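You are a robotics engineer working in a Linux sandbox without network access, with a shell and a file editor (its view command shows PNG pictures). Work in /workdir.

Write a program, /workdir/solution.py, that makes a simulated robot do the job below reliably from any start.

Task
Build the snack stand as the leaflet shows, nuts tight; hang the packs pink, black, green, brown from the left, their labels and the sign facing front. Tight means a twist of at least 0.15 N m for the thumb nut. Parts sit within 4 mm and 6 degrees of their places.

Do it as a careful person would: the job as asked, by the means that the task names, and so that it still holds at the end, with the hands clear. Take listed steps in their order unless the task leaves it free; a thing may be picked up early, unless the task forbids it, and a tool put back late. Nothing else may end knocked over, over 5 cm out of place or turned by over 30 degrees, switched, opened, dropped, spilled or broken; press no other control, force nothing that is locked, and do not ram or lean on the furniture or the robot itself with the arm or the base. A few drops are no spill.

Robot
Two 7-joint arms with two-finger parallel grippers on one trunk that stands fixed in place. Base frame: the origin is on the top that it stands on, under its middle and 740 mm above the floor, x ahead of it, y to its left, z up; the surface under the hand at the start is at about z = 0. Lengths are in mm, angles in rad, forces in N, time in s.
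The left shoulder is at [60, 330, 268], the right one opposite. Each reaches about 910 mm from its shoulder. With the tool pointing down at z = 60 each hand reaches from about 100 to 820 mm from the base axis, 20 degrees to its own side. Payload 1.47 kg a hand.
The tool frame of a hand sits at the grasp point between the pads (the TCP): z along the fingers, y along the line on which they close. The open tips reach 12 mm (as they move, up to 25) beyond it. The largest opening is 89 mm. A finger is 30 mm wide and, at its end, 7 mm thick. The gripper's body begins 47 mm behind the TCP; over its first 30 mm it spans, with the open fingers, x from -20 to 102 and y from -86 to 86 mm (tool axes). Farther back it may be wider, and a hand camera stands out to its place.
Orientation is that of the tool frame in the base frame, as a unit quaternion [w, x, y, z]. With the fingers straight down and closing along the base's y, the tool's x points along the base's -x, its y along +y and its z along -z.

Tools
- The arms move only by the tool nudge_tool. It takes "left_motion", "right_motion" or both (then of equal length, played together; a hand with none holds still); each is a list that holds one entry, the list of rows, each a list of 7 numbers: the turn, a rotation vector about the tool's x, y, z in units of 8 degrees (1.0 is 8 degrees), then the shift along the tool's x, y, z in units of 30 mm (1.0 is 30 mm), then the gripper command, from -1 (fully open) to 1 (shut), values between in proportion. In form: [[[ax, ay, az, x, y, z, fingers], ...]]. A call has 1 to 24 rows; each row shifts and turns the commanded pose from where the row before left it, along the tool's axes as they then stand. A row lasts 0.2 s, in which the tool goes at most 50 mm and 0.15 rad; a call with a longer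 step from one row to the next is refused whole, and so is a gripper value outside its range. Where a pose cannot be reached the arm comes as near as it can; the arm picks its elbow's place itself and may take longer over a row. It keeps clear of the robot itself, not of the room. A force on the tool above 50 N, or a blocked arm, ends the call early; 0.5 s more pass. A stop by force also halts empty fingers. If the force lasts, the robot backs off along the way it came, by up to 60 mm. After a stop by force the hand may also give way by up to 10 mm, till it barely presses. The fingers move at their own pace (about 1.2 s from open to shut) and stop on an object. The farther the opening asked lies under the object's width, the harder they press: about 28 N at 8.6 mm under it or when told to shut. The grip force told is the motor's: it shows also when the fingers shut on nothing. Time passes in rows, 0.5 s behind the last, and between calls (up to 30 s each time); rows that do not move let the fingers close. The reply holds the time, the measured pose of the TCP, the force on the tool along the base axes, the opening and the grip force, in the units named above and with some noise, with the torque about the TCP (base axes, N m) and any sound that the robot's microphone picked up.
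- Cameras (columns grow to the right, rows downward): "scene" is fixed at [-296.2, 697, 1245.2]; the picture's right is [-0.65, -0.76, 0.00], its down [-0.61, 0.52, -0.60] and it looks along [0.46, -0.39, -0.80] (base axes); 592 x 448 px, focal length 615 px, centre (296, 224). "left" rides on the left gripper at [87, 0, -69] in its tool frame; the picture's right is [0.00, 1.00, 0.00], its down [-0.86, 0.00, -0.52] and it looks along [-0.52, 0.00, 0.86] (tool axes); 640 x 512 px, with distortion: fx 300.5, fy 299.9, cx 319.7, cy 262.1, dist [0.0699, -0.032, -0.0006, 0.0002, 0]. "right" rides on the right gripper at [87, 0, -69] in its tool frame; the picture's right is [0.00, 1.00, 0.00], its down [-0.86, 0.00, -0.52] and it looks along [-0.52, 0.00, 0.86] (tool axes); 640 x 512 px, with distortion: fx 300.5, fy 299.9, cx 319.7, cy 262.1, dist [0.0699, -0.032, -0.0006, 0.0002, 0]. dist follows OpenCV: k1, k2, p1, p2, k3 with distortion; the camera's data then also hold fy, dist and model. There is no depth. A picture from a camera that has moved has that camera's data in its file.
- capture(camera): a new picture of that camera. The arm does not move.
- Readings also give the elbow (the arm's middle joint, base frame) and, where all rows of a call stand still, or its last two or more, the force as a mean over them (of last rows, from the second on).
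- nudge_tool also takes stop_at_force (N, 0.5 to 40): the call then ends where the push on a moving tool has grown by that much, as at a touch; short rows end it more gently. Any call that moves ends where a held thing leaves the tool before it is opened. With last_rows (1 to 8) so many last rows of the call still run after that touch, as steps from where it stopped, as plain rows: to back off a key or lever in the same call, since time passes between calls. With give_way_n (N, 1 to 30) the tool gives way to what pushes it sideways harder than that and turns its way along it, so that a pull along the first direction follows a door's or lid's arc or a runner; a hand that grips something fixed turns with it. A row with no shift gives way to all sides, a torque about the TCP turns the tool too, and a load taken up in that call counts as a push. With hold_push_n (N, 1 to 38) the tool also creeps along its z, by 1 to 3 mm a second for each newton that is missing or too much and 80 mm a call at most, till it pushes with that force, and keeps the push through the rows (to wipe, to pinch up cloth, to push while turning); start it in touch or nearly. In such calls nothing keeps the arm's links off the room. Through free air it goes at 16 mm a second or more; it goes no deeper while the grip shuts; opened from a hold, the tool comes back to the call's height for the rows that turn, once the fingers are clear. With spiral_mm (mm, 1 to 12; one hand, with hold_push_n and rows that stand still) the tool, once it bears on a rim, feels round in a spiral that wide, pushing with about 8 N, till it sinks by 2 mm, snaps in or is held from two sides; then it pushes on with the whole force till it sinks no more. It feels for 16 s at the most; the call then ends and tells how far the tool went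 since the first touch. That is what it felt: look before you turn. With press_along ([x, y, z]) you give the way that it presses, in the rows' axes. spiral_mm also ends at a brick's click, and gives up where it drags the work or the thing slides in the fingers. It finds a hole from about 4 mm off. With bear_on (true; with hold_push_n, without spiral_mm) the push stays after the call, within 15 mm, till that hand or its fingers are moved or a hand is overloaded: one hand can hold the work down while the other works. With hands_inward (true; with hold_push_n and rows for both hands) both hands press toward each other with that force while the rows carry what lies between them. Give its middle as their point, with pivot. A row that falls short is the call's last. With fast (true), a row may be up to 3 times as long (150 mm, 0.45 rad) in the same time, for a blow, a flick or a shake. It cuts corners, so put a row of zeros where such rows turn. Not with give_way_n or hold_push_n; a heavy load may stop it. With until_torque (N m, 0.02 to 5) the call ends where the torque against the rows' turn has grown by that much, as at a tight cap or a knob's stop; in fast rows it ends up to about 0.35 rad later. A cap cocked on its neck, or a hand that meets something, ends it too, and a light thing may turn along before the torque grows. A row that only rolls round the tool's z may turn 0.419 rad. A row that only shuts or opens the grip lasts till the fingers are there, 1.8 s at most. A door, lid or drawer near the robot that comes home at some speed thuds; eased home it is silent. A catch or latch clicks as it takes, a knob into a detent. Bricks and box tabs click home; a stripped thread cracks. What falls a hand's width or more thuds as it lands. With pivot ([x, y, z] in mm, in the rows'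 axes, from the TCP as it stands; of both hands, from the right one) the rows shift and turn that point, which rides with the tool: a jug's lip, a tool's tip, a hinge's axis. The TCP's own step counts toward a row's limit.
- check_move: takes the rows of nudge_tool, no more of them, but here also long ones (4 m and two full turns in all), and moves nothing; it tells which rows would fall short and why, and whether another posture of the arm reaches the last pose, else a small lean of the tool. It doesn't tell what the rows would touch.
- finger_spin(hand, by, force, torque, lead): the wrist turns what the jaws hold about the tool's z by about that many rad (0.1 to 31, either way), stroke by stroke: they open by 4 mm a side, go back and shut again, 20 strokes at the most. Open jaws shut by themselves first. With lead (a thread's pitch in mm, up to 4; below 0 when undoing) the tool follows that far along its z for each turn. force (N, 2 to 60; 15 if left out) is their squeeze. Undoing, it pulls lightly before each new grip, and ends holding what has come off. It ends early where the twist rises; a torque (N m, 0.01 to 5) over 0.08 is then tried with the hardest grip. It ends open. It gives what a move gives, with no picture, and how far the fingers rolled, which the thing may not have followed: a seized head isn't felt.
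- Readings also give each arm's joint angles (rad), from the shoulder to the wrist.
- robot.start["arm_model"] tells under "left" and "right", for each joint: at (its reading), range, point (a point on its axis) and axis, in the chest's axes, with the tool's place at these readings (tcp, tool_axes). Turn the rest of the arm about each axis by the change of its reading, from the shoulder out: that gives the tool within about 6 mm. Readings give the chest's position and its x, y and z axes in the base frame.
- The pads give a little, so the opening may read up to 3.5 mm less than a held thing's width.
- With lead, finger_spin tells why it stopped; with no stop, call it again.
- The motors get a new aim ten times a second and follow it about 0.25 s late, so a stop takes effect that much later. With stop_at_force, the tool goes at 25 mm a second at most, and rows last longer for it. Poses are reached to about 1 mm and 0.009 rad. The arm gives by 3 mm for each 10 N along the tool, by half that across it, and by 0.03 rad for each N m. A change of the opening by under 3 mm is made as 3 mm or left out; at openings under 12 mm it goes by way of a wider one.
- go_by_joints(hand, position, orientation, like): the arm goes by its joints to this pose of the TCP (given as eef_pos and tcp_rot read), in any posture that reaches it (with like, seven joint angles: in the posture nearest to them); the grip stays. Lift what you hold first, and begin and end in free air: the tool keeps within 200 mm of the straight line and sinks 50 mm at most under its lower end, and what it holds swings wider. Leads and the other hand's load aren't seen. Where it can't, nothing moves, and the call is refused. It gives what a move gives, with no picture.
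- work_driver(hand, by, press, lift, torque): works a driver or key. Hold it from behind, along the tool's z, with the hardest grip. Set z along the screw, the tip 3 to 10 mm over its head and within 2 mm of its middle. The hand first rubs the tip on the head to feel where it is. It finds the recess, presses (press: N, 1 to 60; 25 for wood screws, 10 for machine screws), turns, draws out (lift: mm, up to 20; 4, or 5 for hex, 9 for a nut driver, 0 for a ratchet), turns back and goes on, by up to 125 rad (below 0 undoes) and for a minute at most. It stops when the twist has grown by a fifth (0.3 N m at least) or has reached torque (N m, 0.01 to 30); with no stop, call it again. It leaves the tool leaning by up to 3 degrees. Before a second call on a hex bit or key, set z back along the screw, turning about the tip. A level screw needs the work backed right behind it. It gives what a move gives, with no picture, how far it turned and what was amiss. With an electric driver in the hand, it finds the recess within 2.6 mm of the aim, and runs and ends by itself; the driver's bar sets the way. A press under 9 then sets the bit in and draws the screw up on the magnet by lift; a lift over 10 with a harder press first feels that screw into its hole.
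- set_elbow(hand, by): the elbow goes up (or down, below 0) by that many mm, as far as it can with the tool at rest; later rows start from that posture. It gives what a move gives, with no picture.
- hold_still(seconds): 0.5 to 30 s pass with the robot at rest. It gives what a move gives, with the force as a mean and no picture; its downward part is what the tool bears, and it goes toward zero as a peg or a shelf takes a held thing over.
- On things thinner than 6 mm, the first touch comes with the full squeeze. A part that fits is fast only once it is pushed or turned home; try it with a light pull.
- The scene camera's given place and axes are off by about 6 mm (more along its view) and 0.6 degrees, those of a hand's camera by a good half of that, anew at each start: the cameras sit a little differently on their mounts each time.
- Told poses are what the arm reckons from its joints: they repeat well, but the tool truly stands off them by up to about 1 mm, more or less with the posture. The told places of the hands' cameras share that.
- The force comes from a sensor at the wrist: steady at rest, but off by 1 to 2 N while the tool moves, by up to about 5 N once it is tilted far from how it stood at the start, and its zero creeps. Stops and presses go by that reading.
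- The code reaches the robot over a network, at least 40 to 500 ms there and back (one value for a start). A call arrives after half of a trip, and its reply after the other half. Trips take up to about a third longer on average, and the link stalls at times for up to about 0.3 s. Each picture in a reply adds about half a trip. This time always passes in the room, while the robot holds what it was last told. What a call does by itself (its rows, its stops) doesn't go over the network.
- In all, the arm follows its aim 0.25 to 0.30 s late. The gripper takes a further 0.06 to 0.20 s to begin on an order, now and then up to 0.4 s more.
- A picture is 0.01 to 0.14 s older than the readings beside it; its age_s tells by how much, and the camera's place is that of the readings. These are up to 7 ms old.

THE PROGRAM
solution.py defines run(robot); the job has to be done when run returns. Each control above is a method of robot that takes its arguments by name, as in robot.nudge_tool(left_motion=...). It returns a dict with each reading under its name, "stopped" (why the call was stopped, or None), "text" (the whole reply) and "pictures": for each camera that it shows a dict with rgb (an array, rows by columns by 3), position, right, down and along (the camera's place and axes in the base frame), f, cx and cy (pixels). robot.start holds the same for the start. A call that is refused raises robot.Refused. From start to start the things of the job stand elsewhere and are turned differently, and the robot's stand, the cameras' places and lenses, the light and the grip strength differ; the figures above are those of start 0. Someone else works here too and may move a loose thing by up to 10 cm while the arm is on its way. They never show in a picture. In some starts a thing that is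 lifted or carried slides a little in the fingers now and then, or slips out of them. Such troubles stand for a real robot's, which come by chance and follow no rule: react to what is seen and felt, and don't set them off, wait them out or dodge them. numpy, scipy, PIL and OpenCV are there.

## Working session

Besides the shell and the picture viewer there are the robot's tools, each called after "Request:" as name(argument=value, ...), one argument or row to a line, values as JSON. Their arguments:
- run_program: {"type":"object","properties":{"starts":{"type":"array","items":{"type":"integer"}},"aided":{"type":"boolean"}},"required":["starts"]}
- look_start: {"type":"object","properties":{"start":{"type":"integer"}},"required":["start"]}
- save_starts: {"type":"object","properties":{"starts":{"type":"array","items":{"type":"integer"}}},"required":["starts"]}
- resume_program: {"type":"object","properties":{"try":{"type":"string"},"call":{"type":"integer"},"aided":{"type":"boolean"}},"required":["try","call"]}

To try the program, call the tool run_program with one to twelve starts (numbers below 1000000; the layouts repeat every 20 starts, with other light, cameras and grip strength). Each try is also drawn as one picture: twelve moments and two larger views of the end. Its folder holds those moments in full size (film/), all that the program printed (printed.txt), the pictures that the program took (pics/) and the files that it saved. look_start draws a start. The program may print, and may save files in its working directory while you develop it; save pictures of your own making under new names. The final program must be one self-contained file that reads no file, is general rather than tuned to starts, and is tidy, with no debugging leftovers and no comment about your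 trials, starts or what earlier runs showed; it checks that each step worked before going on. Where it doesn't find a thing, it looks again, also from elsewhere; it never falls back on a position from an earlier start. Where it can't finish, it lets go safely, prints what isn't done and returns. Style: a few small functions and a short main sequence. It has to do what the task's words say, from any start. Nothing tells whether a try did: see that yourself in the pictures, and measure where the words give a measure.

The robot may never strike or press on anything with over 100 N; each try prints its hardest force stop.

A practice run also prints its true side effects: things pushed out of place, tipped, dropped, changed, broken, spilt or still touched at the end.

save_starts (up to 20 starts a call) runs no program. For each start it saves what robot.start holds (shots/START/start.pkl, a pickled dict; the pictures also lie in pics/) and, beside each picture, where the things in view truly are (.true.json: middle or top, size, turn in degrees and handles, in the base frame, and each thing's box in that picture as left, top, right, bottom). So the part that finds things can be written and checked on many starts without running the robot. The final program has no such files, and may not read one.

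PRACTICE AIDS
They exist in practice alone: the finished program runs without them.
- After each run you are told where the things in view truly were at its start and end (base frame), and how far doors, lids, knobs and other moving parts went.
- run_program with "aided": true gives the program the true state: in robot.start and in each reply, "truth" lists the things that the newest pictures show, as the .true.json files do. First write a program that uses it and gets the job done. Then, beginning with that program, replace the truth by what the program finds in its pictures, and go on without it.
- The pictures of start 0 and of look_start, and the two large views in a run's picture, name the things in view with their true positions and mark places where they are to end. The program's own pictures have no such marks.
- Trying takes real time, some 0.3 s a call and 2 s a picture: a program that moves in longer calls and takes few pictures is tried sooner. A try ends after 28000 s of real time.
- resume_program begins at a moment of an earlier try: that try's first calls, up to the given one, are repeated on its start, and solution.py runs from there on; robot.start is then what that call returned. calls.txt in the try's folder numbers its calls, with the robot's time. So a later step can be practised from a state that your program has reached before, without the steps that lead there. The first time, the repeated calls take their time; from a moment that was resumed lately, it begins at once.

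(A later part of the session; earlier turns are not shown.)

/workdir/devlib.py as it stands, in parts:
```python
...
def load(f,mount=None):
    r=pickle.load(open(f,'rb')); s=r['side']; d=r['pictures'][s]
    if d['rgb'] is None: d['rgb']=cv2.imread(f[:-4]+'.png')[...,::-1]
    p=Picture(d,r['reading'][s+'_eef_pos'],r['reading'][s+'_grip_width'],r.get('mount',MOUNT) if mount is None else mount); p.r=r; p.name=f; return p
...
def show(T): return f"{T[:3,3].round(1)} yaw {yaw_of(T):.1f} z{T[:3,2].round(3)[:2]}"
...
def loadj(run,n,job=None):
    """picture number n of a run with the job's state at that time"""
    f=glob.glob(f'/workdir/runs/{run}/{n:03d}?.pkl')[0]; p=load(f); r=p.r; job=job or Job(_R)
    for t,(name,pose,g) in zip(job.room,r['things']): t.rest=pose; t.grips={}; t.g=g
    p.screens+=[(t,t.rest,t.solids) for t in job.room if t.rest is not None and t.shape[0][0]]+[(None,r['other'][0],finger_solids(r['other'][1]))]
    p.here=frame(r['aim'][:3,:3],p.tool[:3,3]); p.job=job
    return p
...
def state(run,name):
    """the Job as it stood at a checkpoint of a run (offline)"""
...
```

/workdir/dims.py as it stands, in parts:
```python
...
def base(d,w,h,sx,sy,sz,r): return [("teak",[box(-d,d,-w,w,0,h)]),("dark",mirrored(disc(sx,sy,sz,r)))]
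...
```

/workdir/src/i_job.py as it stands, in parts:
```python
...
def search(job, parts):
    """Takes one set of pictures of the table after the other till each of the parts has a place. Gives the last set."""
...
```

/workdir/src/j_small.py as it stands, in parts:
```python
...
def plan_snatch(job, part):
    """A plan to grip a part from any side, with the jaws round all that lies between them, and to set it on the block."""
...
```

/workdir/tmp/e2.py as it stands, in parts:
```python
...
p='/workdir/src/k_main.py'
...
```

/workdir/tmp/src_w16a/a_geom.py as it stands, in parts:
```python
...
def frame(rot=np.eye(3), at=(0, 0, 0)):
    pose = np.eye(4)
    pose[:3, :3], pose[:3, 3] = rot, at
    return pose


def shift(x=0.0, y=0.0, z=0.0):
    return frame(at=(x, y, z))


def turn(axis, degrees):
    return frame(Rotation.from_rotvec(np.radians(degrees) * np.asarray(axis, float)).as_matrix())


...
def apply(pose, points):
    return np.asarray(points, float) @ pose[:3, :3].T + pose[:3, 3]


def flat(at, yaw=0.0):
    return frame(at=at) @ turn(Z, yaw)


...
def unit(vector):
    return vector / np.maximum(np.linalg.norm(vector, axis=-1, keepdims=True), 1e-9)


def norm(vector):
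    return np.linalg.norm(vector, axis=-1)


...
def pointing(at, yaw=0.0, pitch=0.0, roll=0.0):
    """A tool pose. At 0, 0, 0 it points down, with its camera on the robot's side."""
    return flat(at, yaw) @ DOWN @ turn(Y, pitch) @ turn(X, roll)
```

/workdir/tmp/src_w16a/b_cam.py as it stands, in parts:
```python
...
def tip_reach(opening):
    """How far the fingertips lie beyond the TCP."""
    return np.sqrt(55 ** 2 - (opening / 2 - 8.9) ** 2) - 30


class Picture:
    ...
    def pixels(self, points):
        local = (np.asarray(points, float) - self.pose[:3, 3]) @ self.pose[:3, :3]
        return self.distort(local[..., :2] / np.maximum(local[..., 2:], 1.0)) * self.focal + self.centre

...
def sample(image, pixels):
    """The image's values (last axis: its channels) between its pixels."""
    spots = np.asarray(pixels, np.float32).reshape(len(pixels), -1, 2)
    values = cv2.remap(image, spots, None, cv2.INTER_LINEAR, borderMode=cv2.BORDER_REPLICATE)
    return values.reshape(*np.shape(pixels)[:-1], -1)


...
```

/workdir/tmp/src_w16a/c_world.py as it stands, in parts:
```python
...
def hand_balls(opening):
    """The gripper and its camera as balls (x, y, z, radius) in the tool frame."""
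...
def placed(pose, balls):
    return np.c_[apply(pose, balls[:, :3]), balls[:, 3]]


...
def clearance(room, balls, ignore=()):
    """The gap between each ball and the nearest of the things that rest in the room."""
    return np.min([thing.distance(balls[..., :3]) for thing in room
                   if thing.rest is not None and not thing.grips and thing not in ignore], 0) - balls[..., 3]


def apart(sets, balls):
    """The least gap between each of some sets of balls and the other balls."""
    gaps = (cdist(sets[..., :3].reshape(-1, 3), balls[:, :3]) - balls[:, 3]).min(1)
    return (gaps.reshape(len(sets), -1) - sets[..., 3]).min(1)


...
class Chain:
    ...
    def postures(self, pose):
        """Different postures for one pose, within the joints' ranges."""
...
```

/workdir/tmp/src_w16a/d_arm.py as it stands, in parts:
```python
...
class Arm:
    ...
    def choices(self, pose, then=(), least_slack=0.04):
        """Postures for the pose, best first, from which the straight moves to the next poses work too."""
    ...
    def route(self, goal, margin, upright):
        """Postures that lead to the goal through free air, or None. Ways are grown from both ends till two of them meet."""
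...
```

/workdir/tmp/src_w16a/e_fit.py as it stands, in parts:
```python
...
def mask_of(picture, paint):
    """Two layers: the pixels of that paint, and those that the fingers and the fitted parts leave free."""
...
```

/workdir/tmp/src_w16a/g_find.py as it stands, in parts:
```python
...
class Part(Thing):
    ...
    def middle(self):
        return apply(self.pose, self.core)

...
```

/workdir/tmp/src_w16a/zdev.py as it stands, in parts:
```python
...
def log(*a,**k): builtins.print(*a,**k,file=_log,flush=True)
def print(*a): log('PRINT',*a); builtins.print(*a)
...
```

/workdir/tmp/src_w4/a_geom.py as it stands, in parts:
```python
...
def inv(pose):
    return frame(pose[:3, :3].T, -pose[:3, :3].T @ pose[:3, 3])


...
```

View /workdir/tmp/a.png

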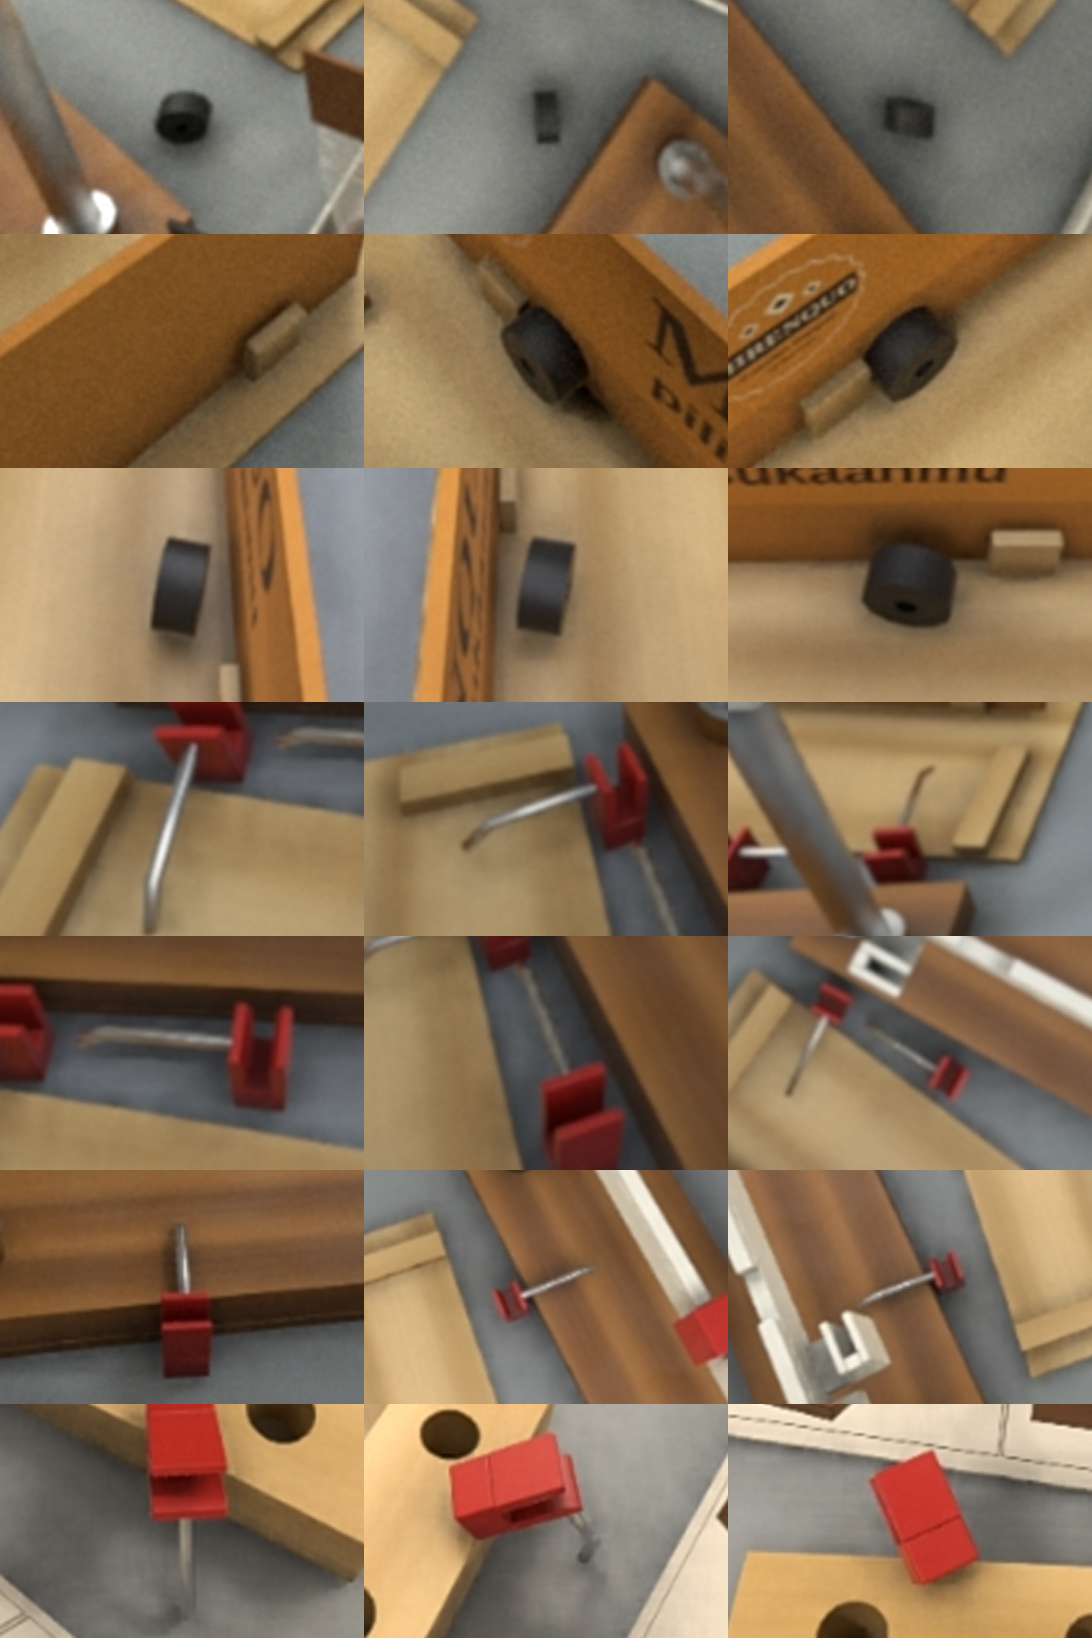

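```bash
cd /workdir && for s in 107 110; do echo "=== $s"; awk '/^DROP/{f=1} f' runs/056_start$s/log.txt | grep -v "^  #\|spot\|fallen" | grep -v "round up hook\|rail check" | cut -c1-190 | head -62; done
```

```text
=== 107
DROP thumb nut [391. 210. 247.]
PRINT thumb nut: it slipped from the left hand
    * round up thumb nut [387. 203.   6.] [387.2 203.4   0.4] y-45.0 z[ 0.022 -0.022] 0.86
    * round up thumb nut [387. 204.   6.] [387.2 203.7   0.3] y71.6 z[0.    0.019] 0.91
    * plan seat 0 25.6 [387.2 204.2  26.7] y91.6 z[-0.    -0.019] [ 252.2 -204.5  219.4] y76.2 z[-0.004 -0.003]
    * thumb nut check [387.3 204.4   0.3] y71.5 z[0.001 0.018] 0.87 [ 0.699  0.088  0.01   0.1   -0.033 -0.098]
    * thumb nut in hand [ 246.7 -229.1  237.6] y56.2 z[ 0.002 -0.002] 0.76 [-1.141  0.048  0.478 -0.065  0.32   0.039]
    * enter -1.31
    * thumb nut check [ 252.1 -202.7  187.3] y56.2 z[ 0.004 -0.005] 0.74 [ 0.342  0.121 -5.682  0.328 -0.107 -0.   ]
    * thumb nut check [ 251.9 -204.1  185.9] y56.2 z[-0.007 -0.009] 0.62 [-0.925 -0.478 -7.059 -0.052 -0.657 -0.   ]
    * thumb nut check [ 251.8 -204.3  185.9] y56.2 z[-0.006 -0.016] 0.64 [-1.142 -0.533 -7.044  0.211 -0.929  0.   ]
PRINT thumb nut: the thumb nut doesn't sit as it should
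    * plan lying 0 25.6 [ 255.8 -197.4  216.9] y-120.0 z[-0.354 -0.612] [411.4 407.5  50.8] y90.1 z[ 0.001 -0.707]
    * thumb nut check [ 252.2 -204.1  197.9] y-0.2 z[-0. -0.] 0.69 [ 0.457 -0.259  0.001 -0.004 -0.02   0.185]
    * thumb nut in hand [411.6 362.3  90.5] y179.6 z[-0. -1.] 0.65 [-0.431 -0.041 -0.083  0.081 -0.676  0.048]
    * thumb nut slid? [411.5 362.   90.6] y-177.5 z[ 0.003 -0.997] 0.65 0.68 [-2.386 -0.137 -0.604 -0.072  4.106 -0.034]
    * plan lying 0 25.6 [411.  370.5  58.3] y90.1 z[-0.001  0.809] [411.4 370.7  58.7] y90.1 z[-0.001  0.809]
    * thumb nut check [406.7 389.6  42.3] y179.4 z[-0.006 -1.   ] 0.61 [ 3.709  2.185 -1.356  0.078  0.562  0.011]
    * thumb nut in hand [411.2 363.1  88.1] y-179.8 z[ 0.002 -1.   ] 0.68 [-0.14   0.047  0.324 -0.023  0.1   -0.071]
    * thumb nut slid? [410.9 363.3  87.2] y-179.8 z[ 0.004 -1.   ] 0.68 0.68 [-0.677 -0.155  0.942  0.273 -0.139  0.103]
    * plan lying 0 25.6 [410.8 370.8  58.4] y90.1 z[-0.001  0.809] [411.4 370.7  58.7] y90.1 z[-0.001  0.809]
    * thumb nut check [407.5 388.8  42.4] y180.0 z[ 0.001 -1.   ] 0.62 [ 2.829  1.649 -0.247  0.096  0.068  0.011]
    * thumb nut in hand [411.5 362.7  87.1] y-179.7 z[ 0.007 -1.   ] 0.69 [-0.158  0.046  0.23   0.208 -0.194 -0.237]
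    * thumb nut slid? [411.2 362.7  87.1] y-179.3 z[ 0.013 -1.   ] 0.69 0.69 [-0.239 -0.153  0.268  0.67  -0.055 -0.194]
    * plan lying 0 25.6 [411.2 370.4  58.4] y90.1 z[-0.001  0.809] [411.4 370.7  58.7] y90.1 z[-0.001  0.809]
    * thumb nut check [411.  388.2  42.5] y-179.6 z[ 0.008 -1.   ] 0.67 [ 0.147  0.095 -0.086  0.25  -0.282 -0.007]
    * thumb nut in hand [410.9 362.5  86.9] y-179.8 z[ 0.004 -1.   ] 0.69 [-0.512  0.086  0.16   0.057 -0.038 -0.205]
    * thumb nut slid? [410.8 362.6  85.9] y-179.6 z[ 0.01 -1.  ] 0.68 0.68 [-1.196  0.063  0.908  0.338 -0.251 -0.334]
PRINT thumb nut: the thumb nut can't be turned as needed
    * round up thumb nut [407. 381.  43.] [406.6 387.   42.8] y-44.8 z[ 0.014 -1.   ] 0.79
    * round up thumb nut [407. 382.  43.] [407.  375.9  42.8] y54.9 z[-0.017  1.   ] 0.85
    * plan seat 0 25.6 [406.6 400.8  56.6] y-89.2 z[ 0.014 -0.808] [ 255.9 -189.6  217.8] y76.0 z[-0.138 -0.573]
    * thumb nut check [407.1 376.   42.8] y66.7 z[-0.014  1.   ] 0.74 [ 0.009 -0.014  0.01   0.153 -0.064  0.003]
    * thumb nut in hand [ 246.6 -228.7  237.8] y-103.8 z[-0.005  0.001] 0.82 [-0.641  0.026  0.132 -0.072  0.15  -0.01 ]
    * enter -1.74
    * thumb nut check [ 251.7 -202.5  186.4] y-103.9 z[-0.01  -0.003] 0.69 [ 0.138 -0.612 -5.965  0.513  0.3    0.   ]
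    * thumb nut check [ 251.7 -204.   186.3] y-103.9 z[-0.01  -0.015] 0.66 [ 1.687 -0.257 -6.064  0.349  0.973  0.   ]
    * thumb nut check [ 251.3 -204.4  185.9] y-103.9 z[-0.003 -0.015] 0.66 [ 2.139 -0.49  -6.49  -0.016  0.877 -0.   ]
PRINT thumb nut: the thumb nut doesn't sit as it should
    * plan lying 0 25.6 [ 255.3 -197.6  216.9] y-120.0 z[-0.354 -0.612] [411.8 407.3  50.9] y90.0 z[ 0.    -0.707]
    * thumb nut check [ 251.6 -204.1  197.9] y-0.1 z[-0.  0.] 0.75 [ 0.287 -0.419  0.001  0.003 -0.01   0.071]
    * thumb nut in hand [411.7 362.4  88.8] y-179.9 z[-0.001 -1.   ] 0.67 [-0.004 -0.033  0.383  0.076  0.262  0.027]
    * thumb nut slid? [411.7 362.4  88.9] y-177.3 z[ 0.005 -0.997] 0.67 0.7 [-1.362 -0.14  -0.172 -0.085  4.085 -0.309]
    * plan lying 0 25.6 [411.8 370.5  58.5] y90.0 z[-0.     0.809] [411.8 370.5  58.8] y90.0 z[-0.     0.809]
    * thumb nut check [409.7 388.8  42.6] y179.6 z[-0.006 -1.   ] 0.63 [ 1.782  1.043 -0.619 -0.083  0.351 -0.004]
    * thumb nut in hand [411.6 363.4  86.3] y179.7 z[ 0.001 -1.   ] 0.71 [-0.289 -0.069  0.983  0.143 -0.721  0.099]
    * plan lying 0 25.6 [411.5 369.4  58.8] y90.0 z[-0.     0.809] [411.8 369.3  59.6] y90.0 z[-0.     0.809]
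    * thumb nut check [414.1 388.4  41.9] y-179.7 z[ 0.005 -1.   ] 0.66 [-2.233 -1.282 -0.078  0.195 -0.217 -0.024]
    * thumb nut in hand [411.9 362.4  86.7] y180.0 z[ 0.005 -1.   ] 0.69 [-0.1   -0.015  0.132  0.244 -0.558 -0.147]
    * thumb nut slid? [411.7 362.7  84.5] y179.9 z[ 0.01 -1.  ] 0.68 0.7 [-1.432 -0.122  1.685  0.447 -1.162 -0.289]
    * plan lying 0 25.6 [411.7 369.4  58.4] y90.0 z[-0.     0.809] [411.8 369.3  59.6] y90.0 z[-0.     0.809]
    * thumb nut check [411.4 388.6  41.6] y180.0 z[ 0.002 -1.   ] 0.64 [ 0.267  0.179 -0.252  0.221  0.023 -0.004]
    * thumb nut in hand [411.8 363.4  87.1] y-179.8 z[ 0.01 -1.  ] 0.68 [ 0.257  0.014  0.387  0.412 -0.533 -0.336]
    * thumb nut slid? [412.3 362.8  91.6] y-178.5 z[ 0.014 -1.   ] 0.68 0.69 [ 2.815  0.36  -2.75   0.277  1.154 -0.979]
PRINT thumb nut: the thumb nut can't be turned as needed
    * round up thumb nut [414. 381.  43.] [414.2 387.   43. ] y-11.2 z[ 0.022 -1.   ] 0.77
    * round up thumb nut [224. 417.   5.] [225.  423.2   6.3] y87.4 z[-0.092 -0.957] 0.58
    * round up thumb nut [221. 465.  14.] [216.  462.7  12.7] y24.6 z[0.895 0.421] 0.48
    * round up thumb nut [217. 502.  20.] [211.4 499.2  19.4] y26.0 z[0.917 0.391] 0.55
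    * round up thumb nut [202. 459.  13.] [206.9 456.1  13. ] y-15.2 z[-0.883  0.469] 0.47
    * round up thumb nut [195. 450.  12.] [197.  448.8   6.4] y-31.4 z[-0.4    0.128] 0.43
    * round up thumb nut [264. 196.   8.] [263.2 189.9   9.5] y-93.8 z[0.055 0.981] 0.61
=== 110
DROP thumb nut [217. -79. 264.]
PRINT thumb nut: it slipped from the left hand
    * round up thumb nut [229. 419.   5.] [230.  425.    6.9] y86.6 z[-0.089 -0.938] 0.63
    * round up thumb nut [221. 420.  14.] [218.3 414.3  12.7] y63.6 z[0.396 0.906] 0.42
    * round up thumb nut [196. 447.  14.] [191.1 450.1  14.6] y153.4 z[ 0.84  -0.516] 0.5
    * round up thumb nut [209. -65.  28.] [208.9 -64.7  22.2] y14.0 z[ 0.001 -0.013] 0.76
    * round up thumb nut [209. -64.  28.] [209.3 -63.6  22.2] y45.0 z[-0.003 -0.002] 0.76
    * plan seat 0 25.6 [205.9 -61.3  52. ] y144.9 z[ 0.336 -0.232] [ 229.2 -182.7  221.6] y-124.1 z[0.224 0.335]
    * thumb nut check [208.8 -64.   22.2] y45.5 z[-0.002 -0.001] 0.86 [-0.67   0.101 -0.006  0.005  0.054  0.527]
PRINT thumb nut: there is no free way for the thumb nut
PRINT thumb nut: there is no free way for the thumb nut
    * thumb nut in hand [209.2 -64.9  81.4] y45.5 z[-0.006  0.002] 0.76 [-0.261  0.006  0.785 -0.    -0.278 -0.013]
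    * enter -0.6
PRINT thumb nut: the left arm finds no free way back
    * round up thumb nut [208. -65.  28.] [207.6 -65.   22.3] y8.1 z[0.021 0.005] 0.72
    * round up thumb nut [209. -64.  28.] [209.1 -64.1  22.3] y-90.0 z[-0.019  0.001] 0.8
    * plan seat 0 25.6 [204.6 -64.7  52. ] y-169.9 z[0.418 0.07 ] [ 229.2 -182.7  221.6] y-124.1 z[0.224 0.335]
PRINT thumb nut: the left hand can't reach the thumb nut
    * round up thumb nut [249. 510.  21.] [244.4 506.9  20.1] y30.8 z[0.838 0.537] 0.69
    * round up thumb nut [216. 487.  18.] [210.4 484.1  18.1] y25.3 z[0.881 0.473] 0.51
    * round up thumb nut [201. 454.  13.] [206.5 452.3  13.7] y-14.4 z[-0.96   0.267] 0.54
    * round up thumb nut [231. 543.  14.] [225.1 541.6  12.7] y18.7 z[0.942 0.289] 0.69
    * round up thumb nut [256. 578.  14.] [250.9 579.1  12.6] y-10.6 z[ 0.922 -0.258] 0.53
    * round up thumb nut [269. 510.  13.] [271.4 504.5  13.8] y-61.8 z[-0.466  0.88 ] 0.49
    * round up thumb nut [202. 459.  14.] [207.1 456.5  12.7] y148.6 z[-0.874  0.383] 0.63
    * round up thumb nut [224. 512.  18.] [224.2 506.6  17. ] y83.6 z[0.003 0.972] 0.5
    * round up thumb nut [249. 541.  18.] [247.8 535.3  19.2] y-105.0 z[0.232 0.956] 0.5
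    * round up thumb nut [207. -64.  28.] [207.3 -64.2  22.3] y7.1 z[-0.011 -0.015] 0.65
PRINT thumb nut: a thumb nut is not to be found
Traceback (most recent call last):
  File "solution.py", line 1879, in persist
    try: _persist(job,step,part,*a)
         ~~~~~~~~^^^^^^^^^^^^^^^^^^
  File "solution.py", line 1770, in persist
    raise Failed(f"the {part.name} could not be fitted")
<run_path>.Failed: the thumb nut could not be fitted

PRINT GAVE UP 4 the thumb nut could not be fitted
== end after call 399 t1087.9 cpu944
```

```bash
cd /workdir && cat > tmp/cases.py <<'EOF'
import re
from devlib import *
def case(run,pattern,nth=-1):
    """Job at the last picture before the nth log line that matches"""
    L=open(f'runs/{run}/log.txt').read().split('\n'); i=[k for k,l in enumerate(L) if re.search(pattern,l)][nth]
    n=next(int(m.group(1)) for l in L[i::-1] if (m:=re.search(r'#(\d+) picture',l)))
    job=state(run,'s3'); p=loadj(run,n,job); job.p=p
    job.left.reading.update(p.r['reading']); job.left.aim=job.left.pose; job.right.aim=job.right.pose
    for t in job.nuts+job.hooks: t.fitted=t.rest is not None and t.rest[2,3]>150
    seen=[]
    for l in L[i-1::-1]:
        if 'picture' in l: break
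        if 'round up' in l: seen.append(l)
    return job,seen
def parse(l):
    v=list(map(float,re.findall(r'-?\d+\.?\d*',l.split('[',1)[1]))); return v
if __name__=='__main__':
    for run,pat,nth in [('056_start102','PRINT.*no room',1),('056_start102','PRINT.*no room',-1),('056_start106','PRINT.*no room',-1),('056_start113','PRINT.*no room',0),('056_start116','PRINT.*no room',0)]:
        job,seen=case(run,pat,nth); print(run,show(job.base.rest),show(job.sign.rest),seen)
        for t in job.nuts+job.hooks:
            if t.rest is not None and not t.fitted: print('   ',t.name,t.middle.round(),show(t.rest))
EOF
./py tmp/cases.py
```

```text
056_start102 [ 281.2 -133.3   -0. ] yaw 2.0 z[0. 0.] [ 473.9 -187.3    5. ] yaw -4.7 z[-0.04  0.  ] ['    * round up hook [ 356. -236.   15.] [ 356.6 -236.1   30.7] y88.9 z[-0.009 -0.007] 0.64', '    * round up hook [ 347. -311.    9.] [ 348.  -326.5    8.5] y-176.1 z[-0.069  0.997] 0.54']
    hook [ 357. -309.   26.] [ 357.2 -309.9   11. ] yaw -175.5 z[-0.03  0.09]
    hook [ 359. -235.   16.] [ 358.4 -235.2   30.8] yaw 86.8 z[0.02 0.01]
056_start102 [ 280.2 -132.8   -0. ] yaw 2.0 z[-0. -0.] [ 472.1 -187.5    5. ] yaw -4.5 z[-0.02  0.  ] ['    * round up hook [ 359. -236.   16.] [ 359.1 -236.3   30.9] y88.5 z[-0.038  0.004] 0.7']
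    hook [ 356. -235.   21.] [ 355.9 -234.6    6.2] yaw 89.4 z[ 0.03 -0.01]
056_start106 [225.9 -29.2   0. ] yaw 7.4 z[-0. -0.] [427.6 -23.2   4.9] yaw -0.2 z[ 0.09 -0.  ] ['    * round up hook [ 309. -131.   19.] [ 309.9 -130.9   34.4] y1.7 z[-0.073 -0.007] 0.64']
    hook [ 307. -131.   17.] [ 308.8 -130.2   32.5] yaw 1.7 z[-0.12 -0.04]
056_start113 [239.1   5.2   0. ] yaw -3.3 z[-0. -0.] [446.9 -13.1   5. ] yaw 0.1 z[-0.04 -0.  ] ['    * round up hook [324. 242.  10.] [324.6 257.6  11.5] y177.1 z[-0.047 -0.994] 0.5', '    * round up hook [366. 383.  21.] [366.6 386.8   6.4] y151.0 z[-0.059 -0.237] 0.5', '    * round up hook [270. 360.  26.] [268.  360.6  11.3] y88.5 z[ 0.149 -0.05 ] 0.5', '    * round up hook [347. 294.  26.] [347.7 294.4  11. ] y1.3 z[-0.024 -0.03 ] 0.5', '    * round up thumb nut [438.  84.  17.] [431.8  84.4  17.1] y-150.8 z[ 1.    -0.007] 0.82']
    thumb nut [436.  85.  18.] [430.3  83.8  17.2] yaw 6.4 z[0.99 0.12]
    hook [324. 242.  10.] [324.6 257.6  11.5] yaw 177.1 z[-0.05 -0.99]
    hook [347. 294.  26.] [347.7 294.4  11. ] yaw 1.3 z[-0.02 -0.03]
    hook [270. 360.  26.] [268.  360.6  11.3] yaw 88.5 z[ 0.15 -0.05]
    hook [366. 383.  21.] [366.6 386.8   6.4] yaw 151.0 z[-0.06 -0.24]
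056_start116 [ 298.6 -104.6   -0. ] yaw -0.8 z[-0.  0.] [494.1 -88.1   5.1] yaw 0.8 z[0.03 0.  ] ['    * round up hook [306. 225.  20.] [306.5 225.7   4.4] y-43.0 z[-0.014 -0.033] 0.5', '    * round up hook [408. 233.  39.] [411.3 233.5  23.9] y90.5 z[-0.193 -0.   ] 0.5', '    * round up hook [408. 171.  35.] [407.9 174.8  19.8] y-85.1 z[-0.013 -0.231] 0.5', '    * round up hook [333. 170.  26.] [333.1 170.1  10.9] y0.6 z[-0.014 -0.012] 0.5', '    * round up thumb nut [ 479. -174.   18.] [ 484.7 -175.2   17.5] y55.2 z[-0.979  0.202] 0.81']
    thumb nut [ 477. -173.   14.] [ 482.5 -174.9   15.3] yaw -21.8 z[-0.95  0.24]
    hook [333. 170.  26.] [333.1 170.1  10.9] yaw 0.6 z[-0.01 -0.01]
    hook [408. 233.  39.] [411.3 233.5  23.9] yaw 90.5 z[-0.19 -0.  ]
    hook [408. 171.  32.] [407.9 174.8  16.8] yaw -85.1 z[-0.01 -0.23]
    hook [306. 225.  20.] [306.5 225.7   4.4] yaw -43.0 z[-0.01 -0.03]
```

```bash
cd /workdir && cat > tmp/real.py <<'EOF'
import sys; sys.path.insert(0,'tmp')
from cases import *
def real():
    U=turn(X,180); rim=lambda at,z:frame(np.c_[np.cross(Z,unit(np.array(z,float))),Z,unit(np.array(z,float))],at)
    for run,nth,kind,pose in [('056_start102',1,'h',flat((356.6,-236.1,30.7),88.9)@U),('056_start102',1,'h',flat((357.2,-309.9,30.7),-176)@U),('056_start106',-1,'h',flat((309.9,-130.9,33),1.7)@U@turn(Y,4)),
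        ('056_start113',0,'n',rim((431.8,84.4,17.6),(1,0,0))),('056_start116',0,'n',rim((484.7,-175.2,17.6),(-.98,.2,0))),('056_start100',0,'n',rim((292.2,-178.5,12.8),(-.856,-.517,0)))]:
        job,_=case(run,'PRINT.*no room',nth); K=job.hooks if kind=='h' else job.nuts
        for t in K:
            if not t.fitted: t.rest=None
        part=K[-1]; part.rest=pose; job.clutter.rest=shift(z=58)
        for a in job.arms:
            side=np.sign(a.chain.points[0][1]); P=pointing((160,330*side,600),-120*side); q=a.chain.postures(P); a.reading[a.side+'_joint angles']=q[np.abs(q[:,2]).argmin()]
        yield run,job,part
def cands(part,rolls):
    points=apply(part.rest,np.vstack([s.corners for s in part.solids]) if 'nut' in part.name else part.balls()[:,:3]); floor=points[:,2].min(); out=[]
    for yaw,pitch,roll,aside,up in itertools.product(range(0,360,15),range(-55,56,11),rolls,(0,-10,10),(0,1)):
        tool=pointing(np.r_[part.middle[:2],floor+2],yaw,pitch,roll)@shift(aside)
        x,y,_=apply(inv(tool),points).T
        y=y[np.abs(x)<22]; w=np.ptp(y)
        tool=tool@shift(0,(y.min()+y.max())/2,-tip_reach(14))
        tool=shift(z=floor+1.5-placed(tool,hand_balls(w+10))[:,2].min()+1+up*(points[:,2].max()-floor-11))@tool
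        if w<45 and apply(inv(tool),part.middle+up*5*Z)[2]<tip_reach(14)+4: out.append((w/10+abs(pitch)/20+abs(roll)/5+up,w,tool,(yaw,pitch,roll,aside,up)))
    return sorted(out,key=lambda e:e[0])
def attempt(job,part,arm,mode,C):
    others=[t for t in job.room if t is not part and t is not job.clutter]; n=0; why={}
    for cost,w,tool,tag in C:
        hand=hand_balls(w+8)
        way=[shift(z=h)@tool for h in (0,5,12,25,45,70)] if mode=='up' else [tool]+[shift(z=8)@tool@shift(z=-b) for b in (0,10,25,45,70,90)]
        balls=np.array([placed(p,hand) for p in way])
        g=clearance(others,balls).min(1)
        if g[0]<0.4 or g[1:].min()<1.5 or g[-1]<4 or apart(balls,np.vstack([arm.chain.column,arm.other.chain.column])).min()<4: continue
        n+=1
        arm.reading[arm.side+'_grip_width']=w+8
        c=arm.choices(way[-1],[way[1],way[0]],0.06)
        if len(c): return f'{tag}w{w:.0f}'+('' if any(arm.route(q,15,False) for q in c[:2]) else 'NOROUTE')
        if n>60: break
    return f'-{n}'
if __name__=='__main__':
  for k,(run,job,part) in enumerate(real()):
    if k%2!=int(sys.argv[1]): continue
    t0=time.time(); C=cands(part,(0,)); D2=cands(part,(-30,-15,15,30))
    print(run,part.name,(part.middle-job.base.rest[:3,3]).round(),'snatch',plan_snatch(job,part) is not None)
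    for a in job.arms: print('    ',a.side,*[f'{m}:{attempt(job,part,a,m,c)}' for c in (C,D2) for m in('up','axis')],f'{time.time()-t0:.0f}s',flush=True)
EOF
(timeout 560 ./py tmp/real.py 0 > tmp/cov2a.txt 2>&1 & timeout 560 ./py tmp/real.py 1 > tmp/cov2b.txt 2>&1; wait); cat tmp/cov2a.txt tmp/cov2b.txt
```

```text
056_start102 hook [  75. -103.   15.] snatch False
     left up:(225, -11, 0, 0, 1)w25 axis:(30, 22, 0, -10, 0)w21 up:(60, 33, -15, -10, 0)w26 axis:(45, 22, -15, -10, 0)w29 16s
     right up:(225, -11, 0, 0, 1)w25 axis:(30, 22, 0, -10, 0)w21 up:(60, 33, -15, -10, 0)w26 axis:(45, 22, -15, -10, 0)w29 21s
056_start106 hook [  85. -102.   18.] snatch False
     left up:(195, -11, 0, 0, 1)w20 axis:(180, -11, 0, -10, 1)w17 up:(210, -11, -15, 10, 0)w28 axis:(210, -11, -15, 10, 0)w28 9s
     right up:(195, -11, 0, 0, 1)w20 axis:(180, -11, 0, -10, 1)w17 up:(210, -11, -15, 10, 0)w28 axis:(210, -11, -15, 10, 0)w28 12s
056_start116 thumb nut [180. -69.  18.] snatch True
     left up:(0, 0, 0, 10, 0)w27 axis:(0, 0, 0, 10, 0)w27 up:(345, 0, -15, 10, 0)w26 axis:(0, 0, 15, 10, 0)w27 6s
     right up:(0, 0, 0, 10, 0)w27 axis:(0, 0, 0, 10, 0)w27 up:(345, 0, -15, 10, 0)w26 axis:(345, 0, -15, 10, 0)w26 8s
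056_start102 hook [  76. -177.   15.] snatch False
     left up:-5 axis:-5 up:(165, -22, -30, 10, 0)w30 axis:(315, 0, 30, 10, 0)w34 13s
     right up:(180, -22, 0, 10, 0)w18 axis:(180, -22, 0, 10, 0)w18 up:(195, -22, 15, 10, 0)w24 axis:(15, 0, -15, -10, 0)w26 14s
056_start113 thumb nut [199.  79.  18.] snatch False
     left up:-0 axis:-0 up:-0 axis:-0 16s
     right up:-0 axis:-0 up:-0 axis:-0 27s
056_start100 thumb nut [  62. -175.   13.] snatch True
     left up:(285, 11, 0, -10, 0)w18 axis:(285, 11, 0, -10, 0)w18 up:(120, 0, -15, 0, 0)w18 axis:(120, 0, -15, 0, 0)w18 5s
     right up:(285, 11, 0, -10, 0)w18 axis:(285, 11, 0, -10, 0)w18 up:(120, 0, -15, 0, 0)w18 axis:(120, 0, -15, 0, 0)w18 5s
```

```bash
cd /workdir && cat > tmp/nutstat.py <<'EOF'
import re
from devlib import *
rows=[]
disc_pts=np.array([(r*np.cos(a),r*np.sin(a),z) for r in(5,9) for a in np.arange(0,6.28,0.785) for z in(3,9)])
for run in sorted(glob.glob('runs/056_start*'))[int(sys.argv[1])::2]:
    pics=[];fresh=True;P=None
    for l in open(run+'/log.txt'):
        if m:=re.search(r'picture (\d+[lr])',l):
            if not fresh: pics=[];fresh=True;P=None
            pics.append(m.group(1))
        elif ' check ' in l or 'in hand' in l or 'pack spot' in l or l.startswith('=='): fresh=False
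        elif 'round up' in l:
            fresh=False
            if 'nut' not in l: continue
            v=list(map(float,re.findall(r'-?\d+\.?\d*',l.split('[',1)[1])))
            mid,at,zz,score=np.array(v[:3]),np.array(v[3:6]),np.array(v[7:9]),v[9]
            if score==0.5: continue
            z=np.r_[zz,np.sqrt(max(0,1-zz@zz))*np.sign(mid[2]-at[2]+1e-6)]; x=unit(np.cross(z,(0.3,0.5,0.8))); pose=frame(np.c_[x,np.cross(z,x),z],at)
            P=P or [load(f'{run}/{n}.pkl') for n in pics[-7:]]
            T=[t['centre'] for p in P for t in (p.r.get('truth') or {}).get('things',[]) if 'nut' in t['name']] if isinstance(P[0].r.get('truth'),dict) else [t['centre'] for p in P for t in (p.r.get('truth') or []) if 'nut' in t['name']]
            true=bool(T) and norm(np.array(T)-mid).min()<9
            S=np.array([sample(mask_of(p,'dark'),p.pixels(apply(pose,disc_pts))) for p in P]); B=np.array([sample(p.even,p.pixels(apply(pose,disc_pts))) for p in P])
            ok=S[...,1].mean(1)>0.7
            if not ok.any(): continue
            rows.append((true,score,S[ok,:,0].sum()/S[ok,:,1].sum(),np.median(B[ok].mean((1,2))),np.median(B[ok].mean(2).std(1)),np.median(B[ok,:,2].mean(1)/B[ok,:,1].mean(1)),ok.sum(),int(run[-3:]),*mid))
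np.save(f'tmp/nutstat{sys.argv[1]}.npy',np.array(rows))
EOF
(timeout 560 ./py tmp/nutstat.py 0 & timeout 560 ./py tmp/nutstat.py 1; wait); cat > tmp/s.py <<'EOF'
from devlib import *
np.set_printoptions(threshold=10000)
R=np.vstack([np.load(f'tmp/nutstat{k}.npy') for k in(0,1)])
T,F=R[R[:,0]==1],R[(R[:,0]==0)&(R[:,1]>0.5)]
print(len(T),len(F))
for n,k in (('score',1),('share',2),('bright',3),('std',4),('b/g',5)):
    print(n,np.percentile(T[:,k],(0,2,10,50,90,98,100)),np.percentile(F[:,k],(0,2,10,50,90,98,100)))
print(T[np.argsort(T[:,2])[:8]]);print(T[np.argsort(-T[:,3])[:8]]); print(F[np.argsort(F[:,3])[:15]])
EOF
./py tmp/s.py; cat src/b_cam.py | sed -n 12,90p
```

```text
88 76
score [0.52 0.7  0.74 0.86 0.92 0.93 0.93] [0.51 0.51 0.52 0.58 0.71 0.73 0.74]
share [0.21 0.52 0.66 0.96 1.   1.   1.  ] [0.   0.   0.03 0.16 0.5  0.72 0.92]
bright [0.24 0.27 0.32 0.41 0.51 0.58 0.74] [0.42 0.45 0.53 0.67 0.89 0.97 1.15]
std [0.03 0.04 0.06 0.09 0.14 0.22 0.35] [0.01 0.02 0.05 0.14 0.25 0.3  0.32]
b/g [0.85 0.88 0.92 1.   1.03 1.04 1.05] [0.64 0.68 0.75 0.82 0.88 1.   1.01]
[[   1.      0.87    0.21    0.61    0.07    1.02    3.    107.    182.    389.     10.  ]
 [   1.      0.65    0.5     0.74    0.35    0.95    5.    110.    207.    -64.     28.  ]
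 [   1.      0.73    0.52    0.32    0.06    0.88    3.    113.    437.     84.     18.  ]
 [   1.      0.84    0.56    0.55    0.18    0.92    4.    110.    169.    329.     11.  ]
 [   1.      0.86    0.57    0.54    0.14    1.      3.    100.    157.    397.      7.  ]
 [   1.      0.85    0.58    0.47    0.1     1.03    2.    110.    170.    329.     10.  ]
 [   1.      0.85    0.6     0.48    0.16    0.89    4.    110.    186.    286.     11.  ]
 [   1.      0.52    0.61    0.33    0.08    0.85    4.    116.    477.   -173.     14.  ]]
[[  1.     0.65   0.5    0.74   0.35   0.95   5.   110.   207.   -64.    28.  ]
 [  1.     0.87   0.21   0.61   0.07   1.02   3.   107.   182.   389.    10.  ]
 [  1.     0.91   0.66   0.57   0.22   0.96   4.   112.   252.   354.    11.  ]
 [  1.     0.72   0.65   0.57   0.22   0.98   4.   110.   208.   -65.    28.  ]
 [  1.     0.76   0.67   0.56   0.23   0.97   4.   110.   209.   -65.    28.  ]
 [  1.     0.84   0.56   0.55   0.18   0.92   4.   110.   169.   329.    11.  ]
 [  1.     0.86   0.57   0.54   0.14   1.     3.   100.   157.   397.     7.  ]
 [  1.     0.89   1.     0.53   0.11   1.04   3.   115.   199.   397.     9.  ]]
[[   0.      0.56    0.76    0.42    0.11    0.79    1.    113.    190.    631.     13.  ]
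 [   0.      0.71    0.08    0.45    0.13    0.98    3.    115.    446.    404.     14.  ]
 [   0.      0.56    0.48    0.46    0.17    0.79    1.    100.    188.    632.     19.  ]
 [   0.      0.72    0.03    0.46    0.18    1.      3.    115.    439.    399.     41.  ]
 [   0.      0.65    0.      0.48    0.01    0.67    4.    113.    184.    -34.      8.  ]
 [   0.      0.69    0.92    0.49    0.08    0.97    3.    100.    228.    416.     14.  ]
 [   0.      0.62    0.      0.5     0.02    0.64    5.    113.    180.    -88.      5.  ]
 [   0.      0.61    0.63    0.52    0.14    0.99    4.    113.    222.    417.     12.  ]
 [   0.      0.74    0.19    0.53    0.07    0.75    3.    100.    383.    288.     33.  ]
 [   0.      0.58    0.54    0.54    0.11    1.01    3.    107.    224.    417.      5.  ]
 [   0.      0.63    0.59    0.54    0.12    0.99    4.    110.    229.    419.      5.  ]
 [   0.      0.61    0.38    0.54    0.02    0.79    2.    116.    242.   -138.     12.  ]
 [   0.      0.58    0.19    0.54    0.04    0.76    5.    116.    246.     30.     14.  ]
 [   0.      0.59    0.68    0.55    0.07    0.85    3.    100.    192.    607.     14.  ]
 [   0.      0.67    0.01    0.56    0.01    0.71    5.    113.    183.    -57.     11.  ]]

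class Picture:
    """A picture of a hand camera, with the lens and the place of the hand."""

    def __init__(self, data, tcp, opening, mount, screens=()):
        self.rgb = np.ascontiguousarray(data["rgb"], np.uint8)
        left, _, right = np.linalg.svd(np.c_[data["right"], data["down"], data["along"]])
        self.tool = frame(left @ right @ MOUNT[:3, :3].T, tcp)
        self.pose = self.tool @ mount
        self.opening = opening
        self.focal = np.array([data["f"], data.get("fy", data["f"])])
        self.centre = np.array([data["cx"], data["cy"]])
        self.dist = np.array(data.get("dist", np.zeros(5)), float)
        some = self.rgb.reshape(-1, 3)[::7].astype(np.float32)
        grey = some[(np.ptp(some, axis=1) < 0.3 * some.max(1)) & (np.abs(some.max(1) - 142) < 73)]
        self.even = self.rgb / (np.median(grey, 0) if len(grey) > 500 else np.float32(135))
        self.masks, self.screens = {}, [(None, self.tool, finger_solids(opening)), *screens]

    def distort(self, plane):
        k1, k2, p1, p2, k3 = self.dist
        x, y = plane[..., 0], plane[..., 1]
        r2 = np.minimum(x * x + y * y, 2.2)
        gain = 1 + r2 * (k1 + r2 * (k2 + r2 * k3))
        return np.stack([x * gain + 2 * p1 * x * y + p2 * (r2 + 2 * x * x),
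                         y * gain + p1 * (r2 + 2 * y * y) + 2 * p2 * x * y], -1)

    def pixels(self, points):
        local = (np.asarray(points, float) - self.pose[:3, 3]) @ self.pose[:3, :3]
        return self.distort(local[..., :2] / np.maximum(local[..., 2:], 1.0)) * self.focal + self.centre

    def rays(self, pixels):
        """The directions of these pixels, in the camera's axes."""
        seen = (np.asarray(pixels, float) - self.centre) / self.focal
        plane = seen.copy()
        for _ in range(6):
            plane += seen - self.distort(plane)
        return unit(np.concatenate([plane, np.ones_like(plane[..., :1])], -1))


def sample(image, pixels):
    """The image's values (last axis: its channels) between its pixels."""
    spots = np.asarray(pixels, np.float32).reshape(len(pixels), -1, 2)
    values = cv2.remap(image, spots, None, cv2.INTER_LINEAR, borderMode=cv2.BORDER_REPLICATE)
    return values.reshape(*np.shape(pixels)[:-1], -1)


def find_edges(image, pixels, normals, reach, tint=None):
    """Where the tint (or any colour) changes most steeply along each normal: the offsets (px) and the steps' heights."""
    offsets = np.arange(-reach - 1.5, reach + 1.51, 0.5)
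    along = normals[:, ::-1] * [-1, 1]
    profile = sum(sample(image, (pixels + side * along)[:, None] + offsets[:, None] * normals[:, None])
                  for side in (-1, 0, 1)) / 3
    slope = (profile[:, :-4] + profile[:, 1:-3] - profile[:, 3:-1] - profile[:, 4:]) / 1.3
    slope = 2.5 * norm(slope) if tint is None else slope @ np.asarray(tint, float)
    offsets, rows = offsets[2:-2], np.arange(len(pixels))
    best = (np.tanh(slope) * np.exp(-0.5 * (offsets / reach) ** 2)).argmax(1)
    for _ in range(3):
        best = np.clip(best, 1, len(offsets) - 2)
        before, peak, after = (slope[rows, best + step] for step in (-1, 0, 1))
        found = offsets[best] + 0.5 * np.clip(0.5 * (before - after) / np.minimum(before - 2 * peak + after, -1e-6), -1, 1)
        best = best + np.argmax([before, peak, after], 0) - 1
    return found, peak


# ---------------------------------------------------------------- calibration of a hand camera

FINGER_EDGES = (  # from, to (x, y from the pad, z from the tip), outward, number of points
    ((15.5, 3, -1.9), (15.4, 6, -1.8), Z, 4),
    ((16.4, 6.3, -1.9), (16.6, 6.4, -17.8), Y, 10),
    ((8.5, 13.3, -18.2), (8.4, 13.55, -38.5), Y, 12),
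    ((11.3, 0.73, -0.8), (-11.7, 0.63, -1.2), -Y, 10),
    ((-13.9, 0.64, -4), (-14.3, 0.6, -34.1), -Y, 12),
)


def finger_outline(picture):
    """Points on the fingers' outline (base frame) with their normals in the picture."""
    points, normals = [], []
    for start, end, outward, count in FINGER_EDGES:
```

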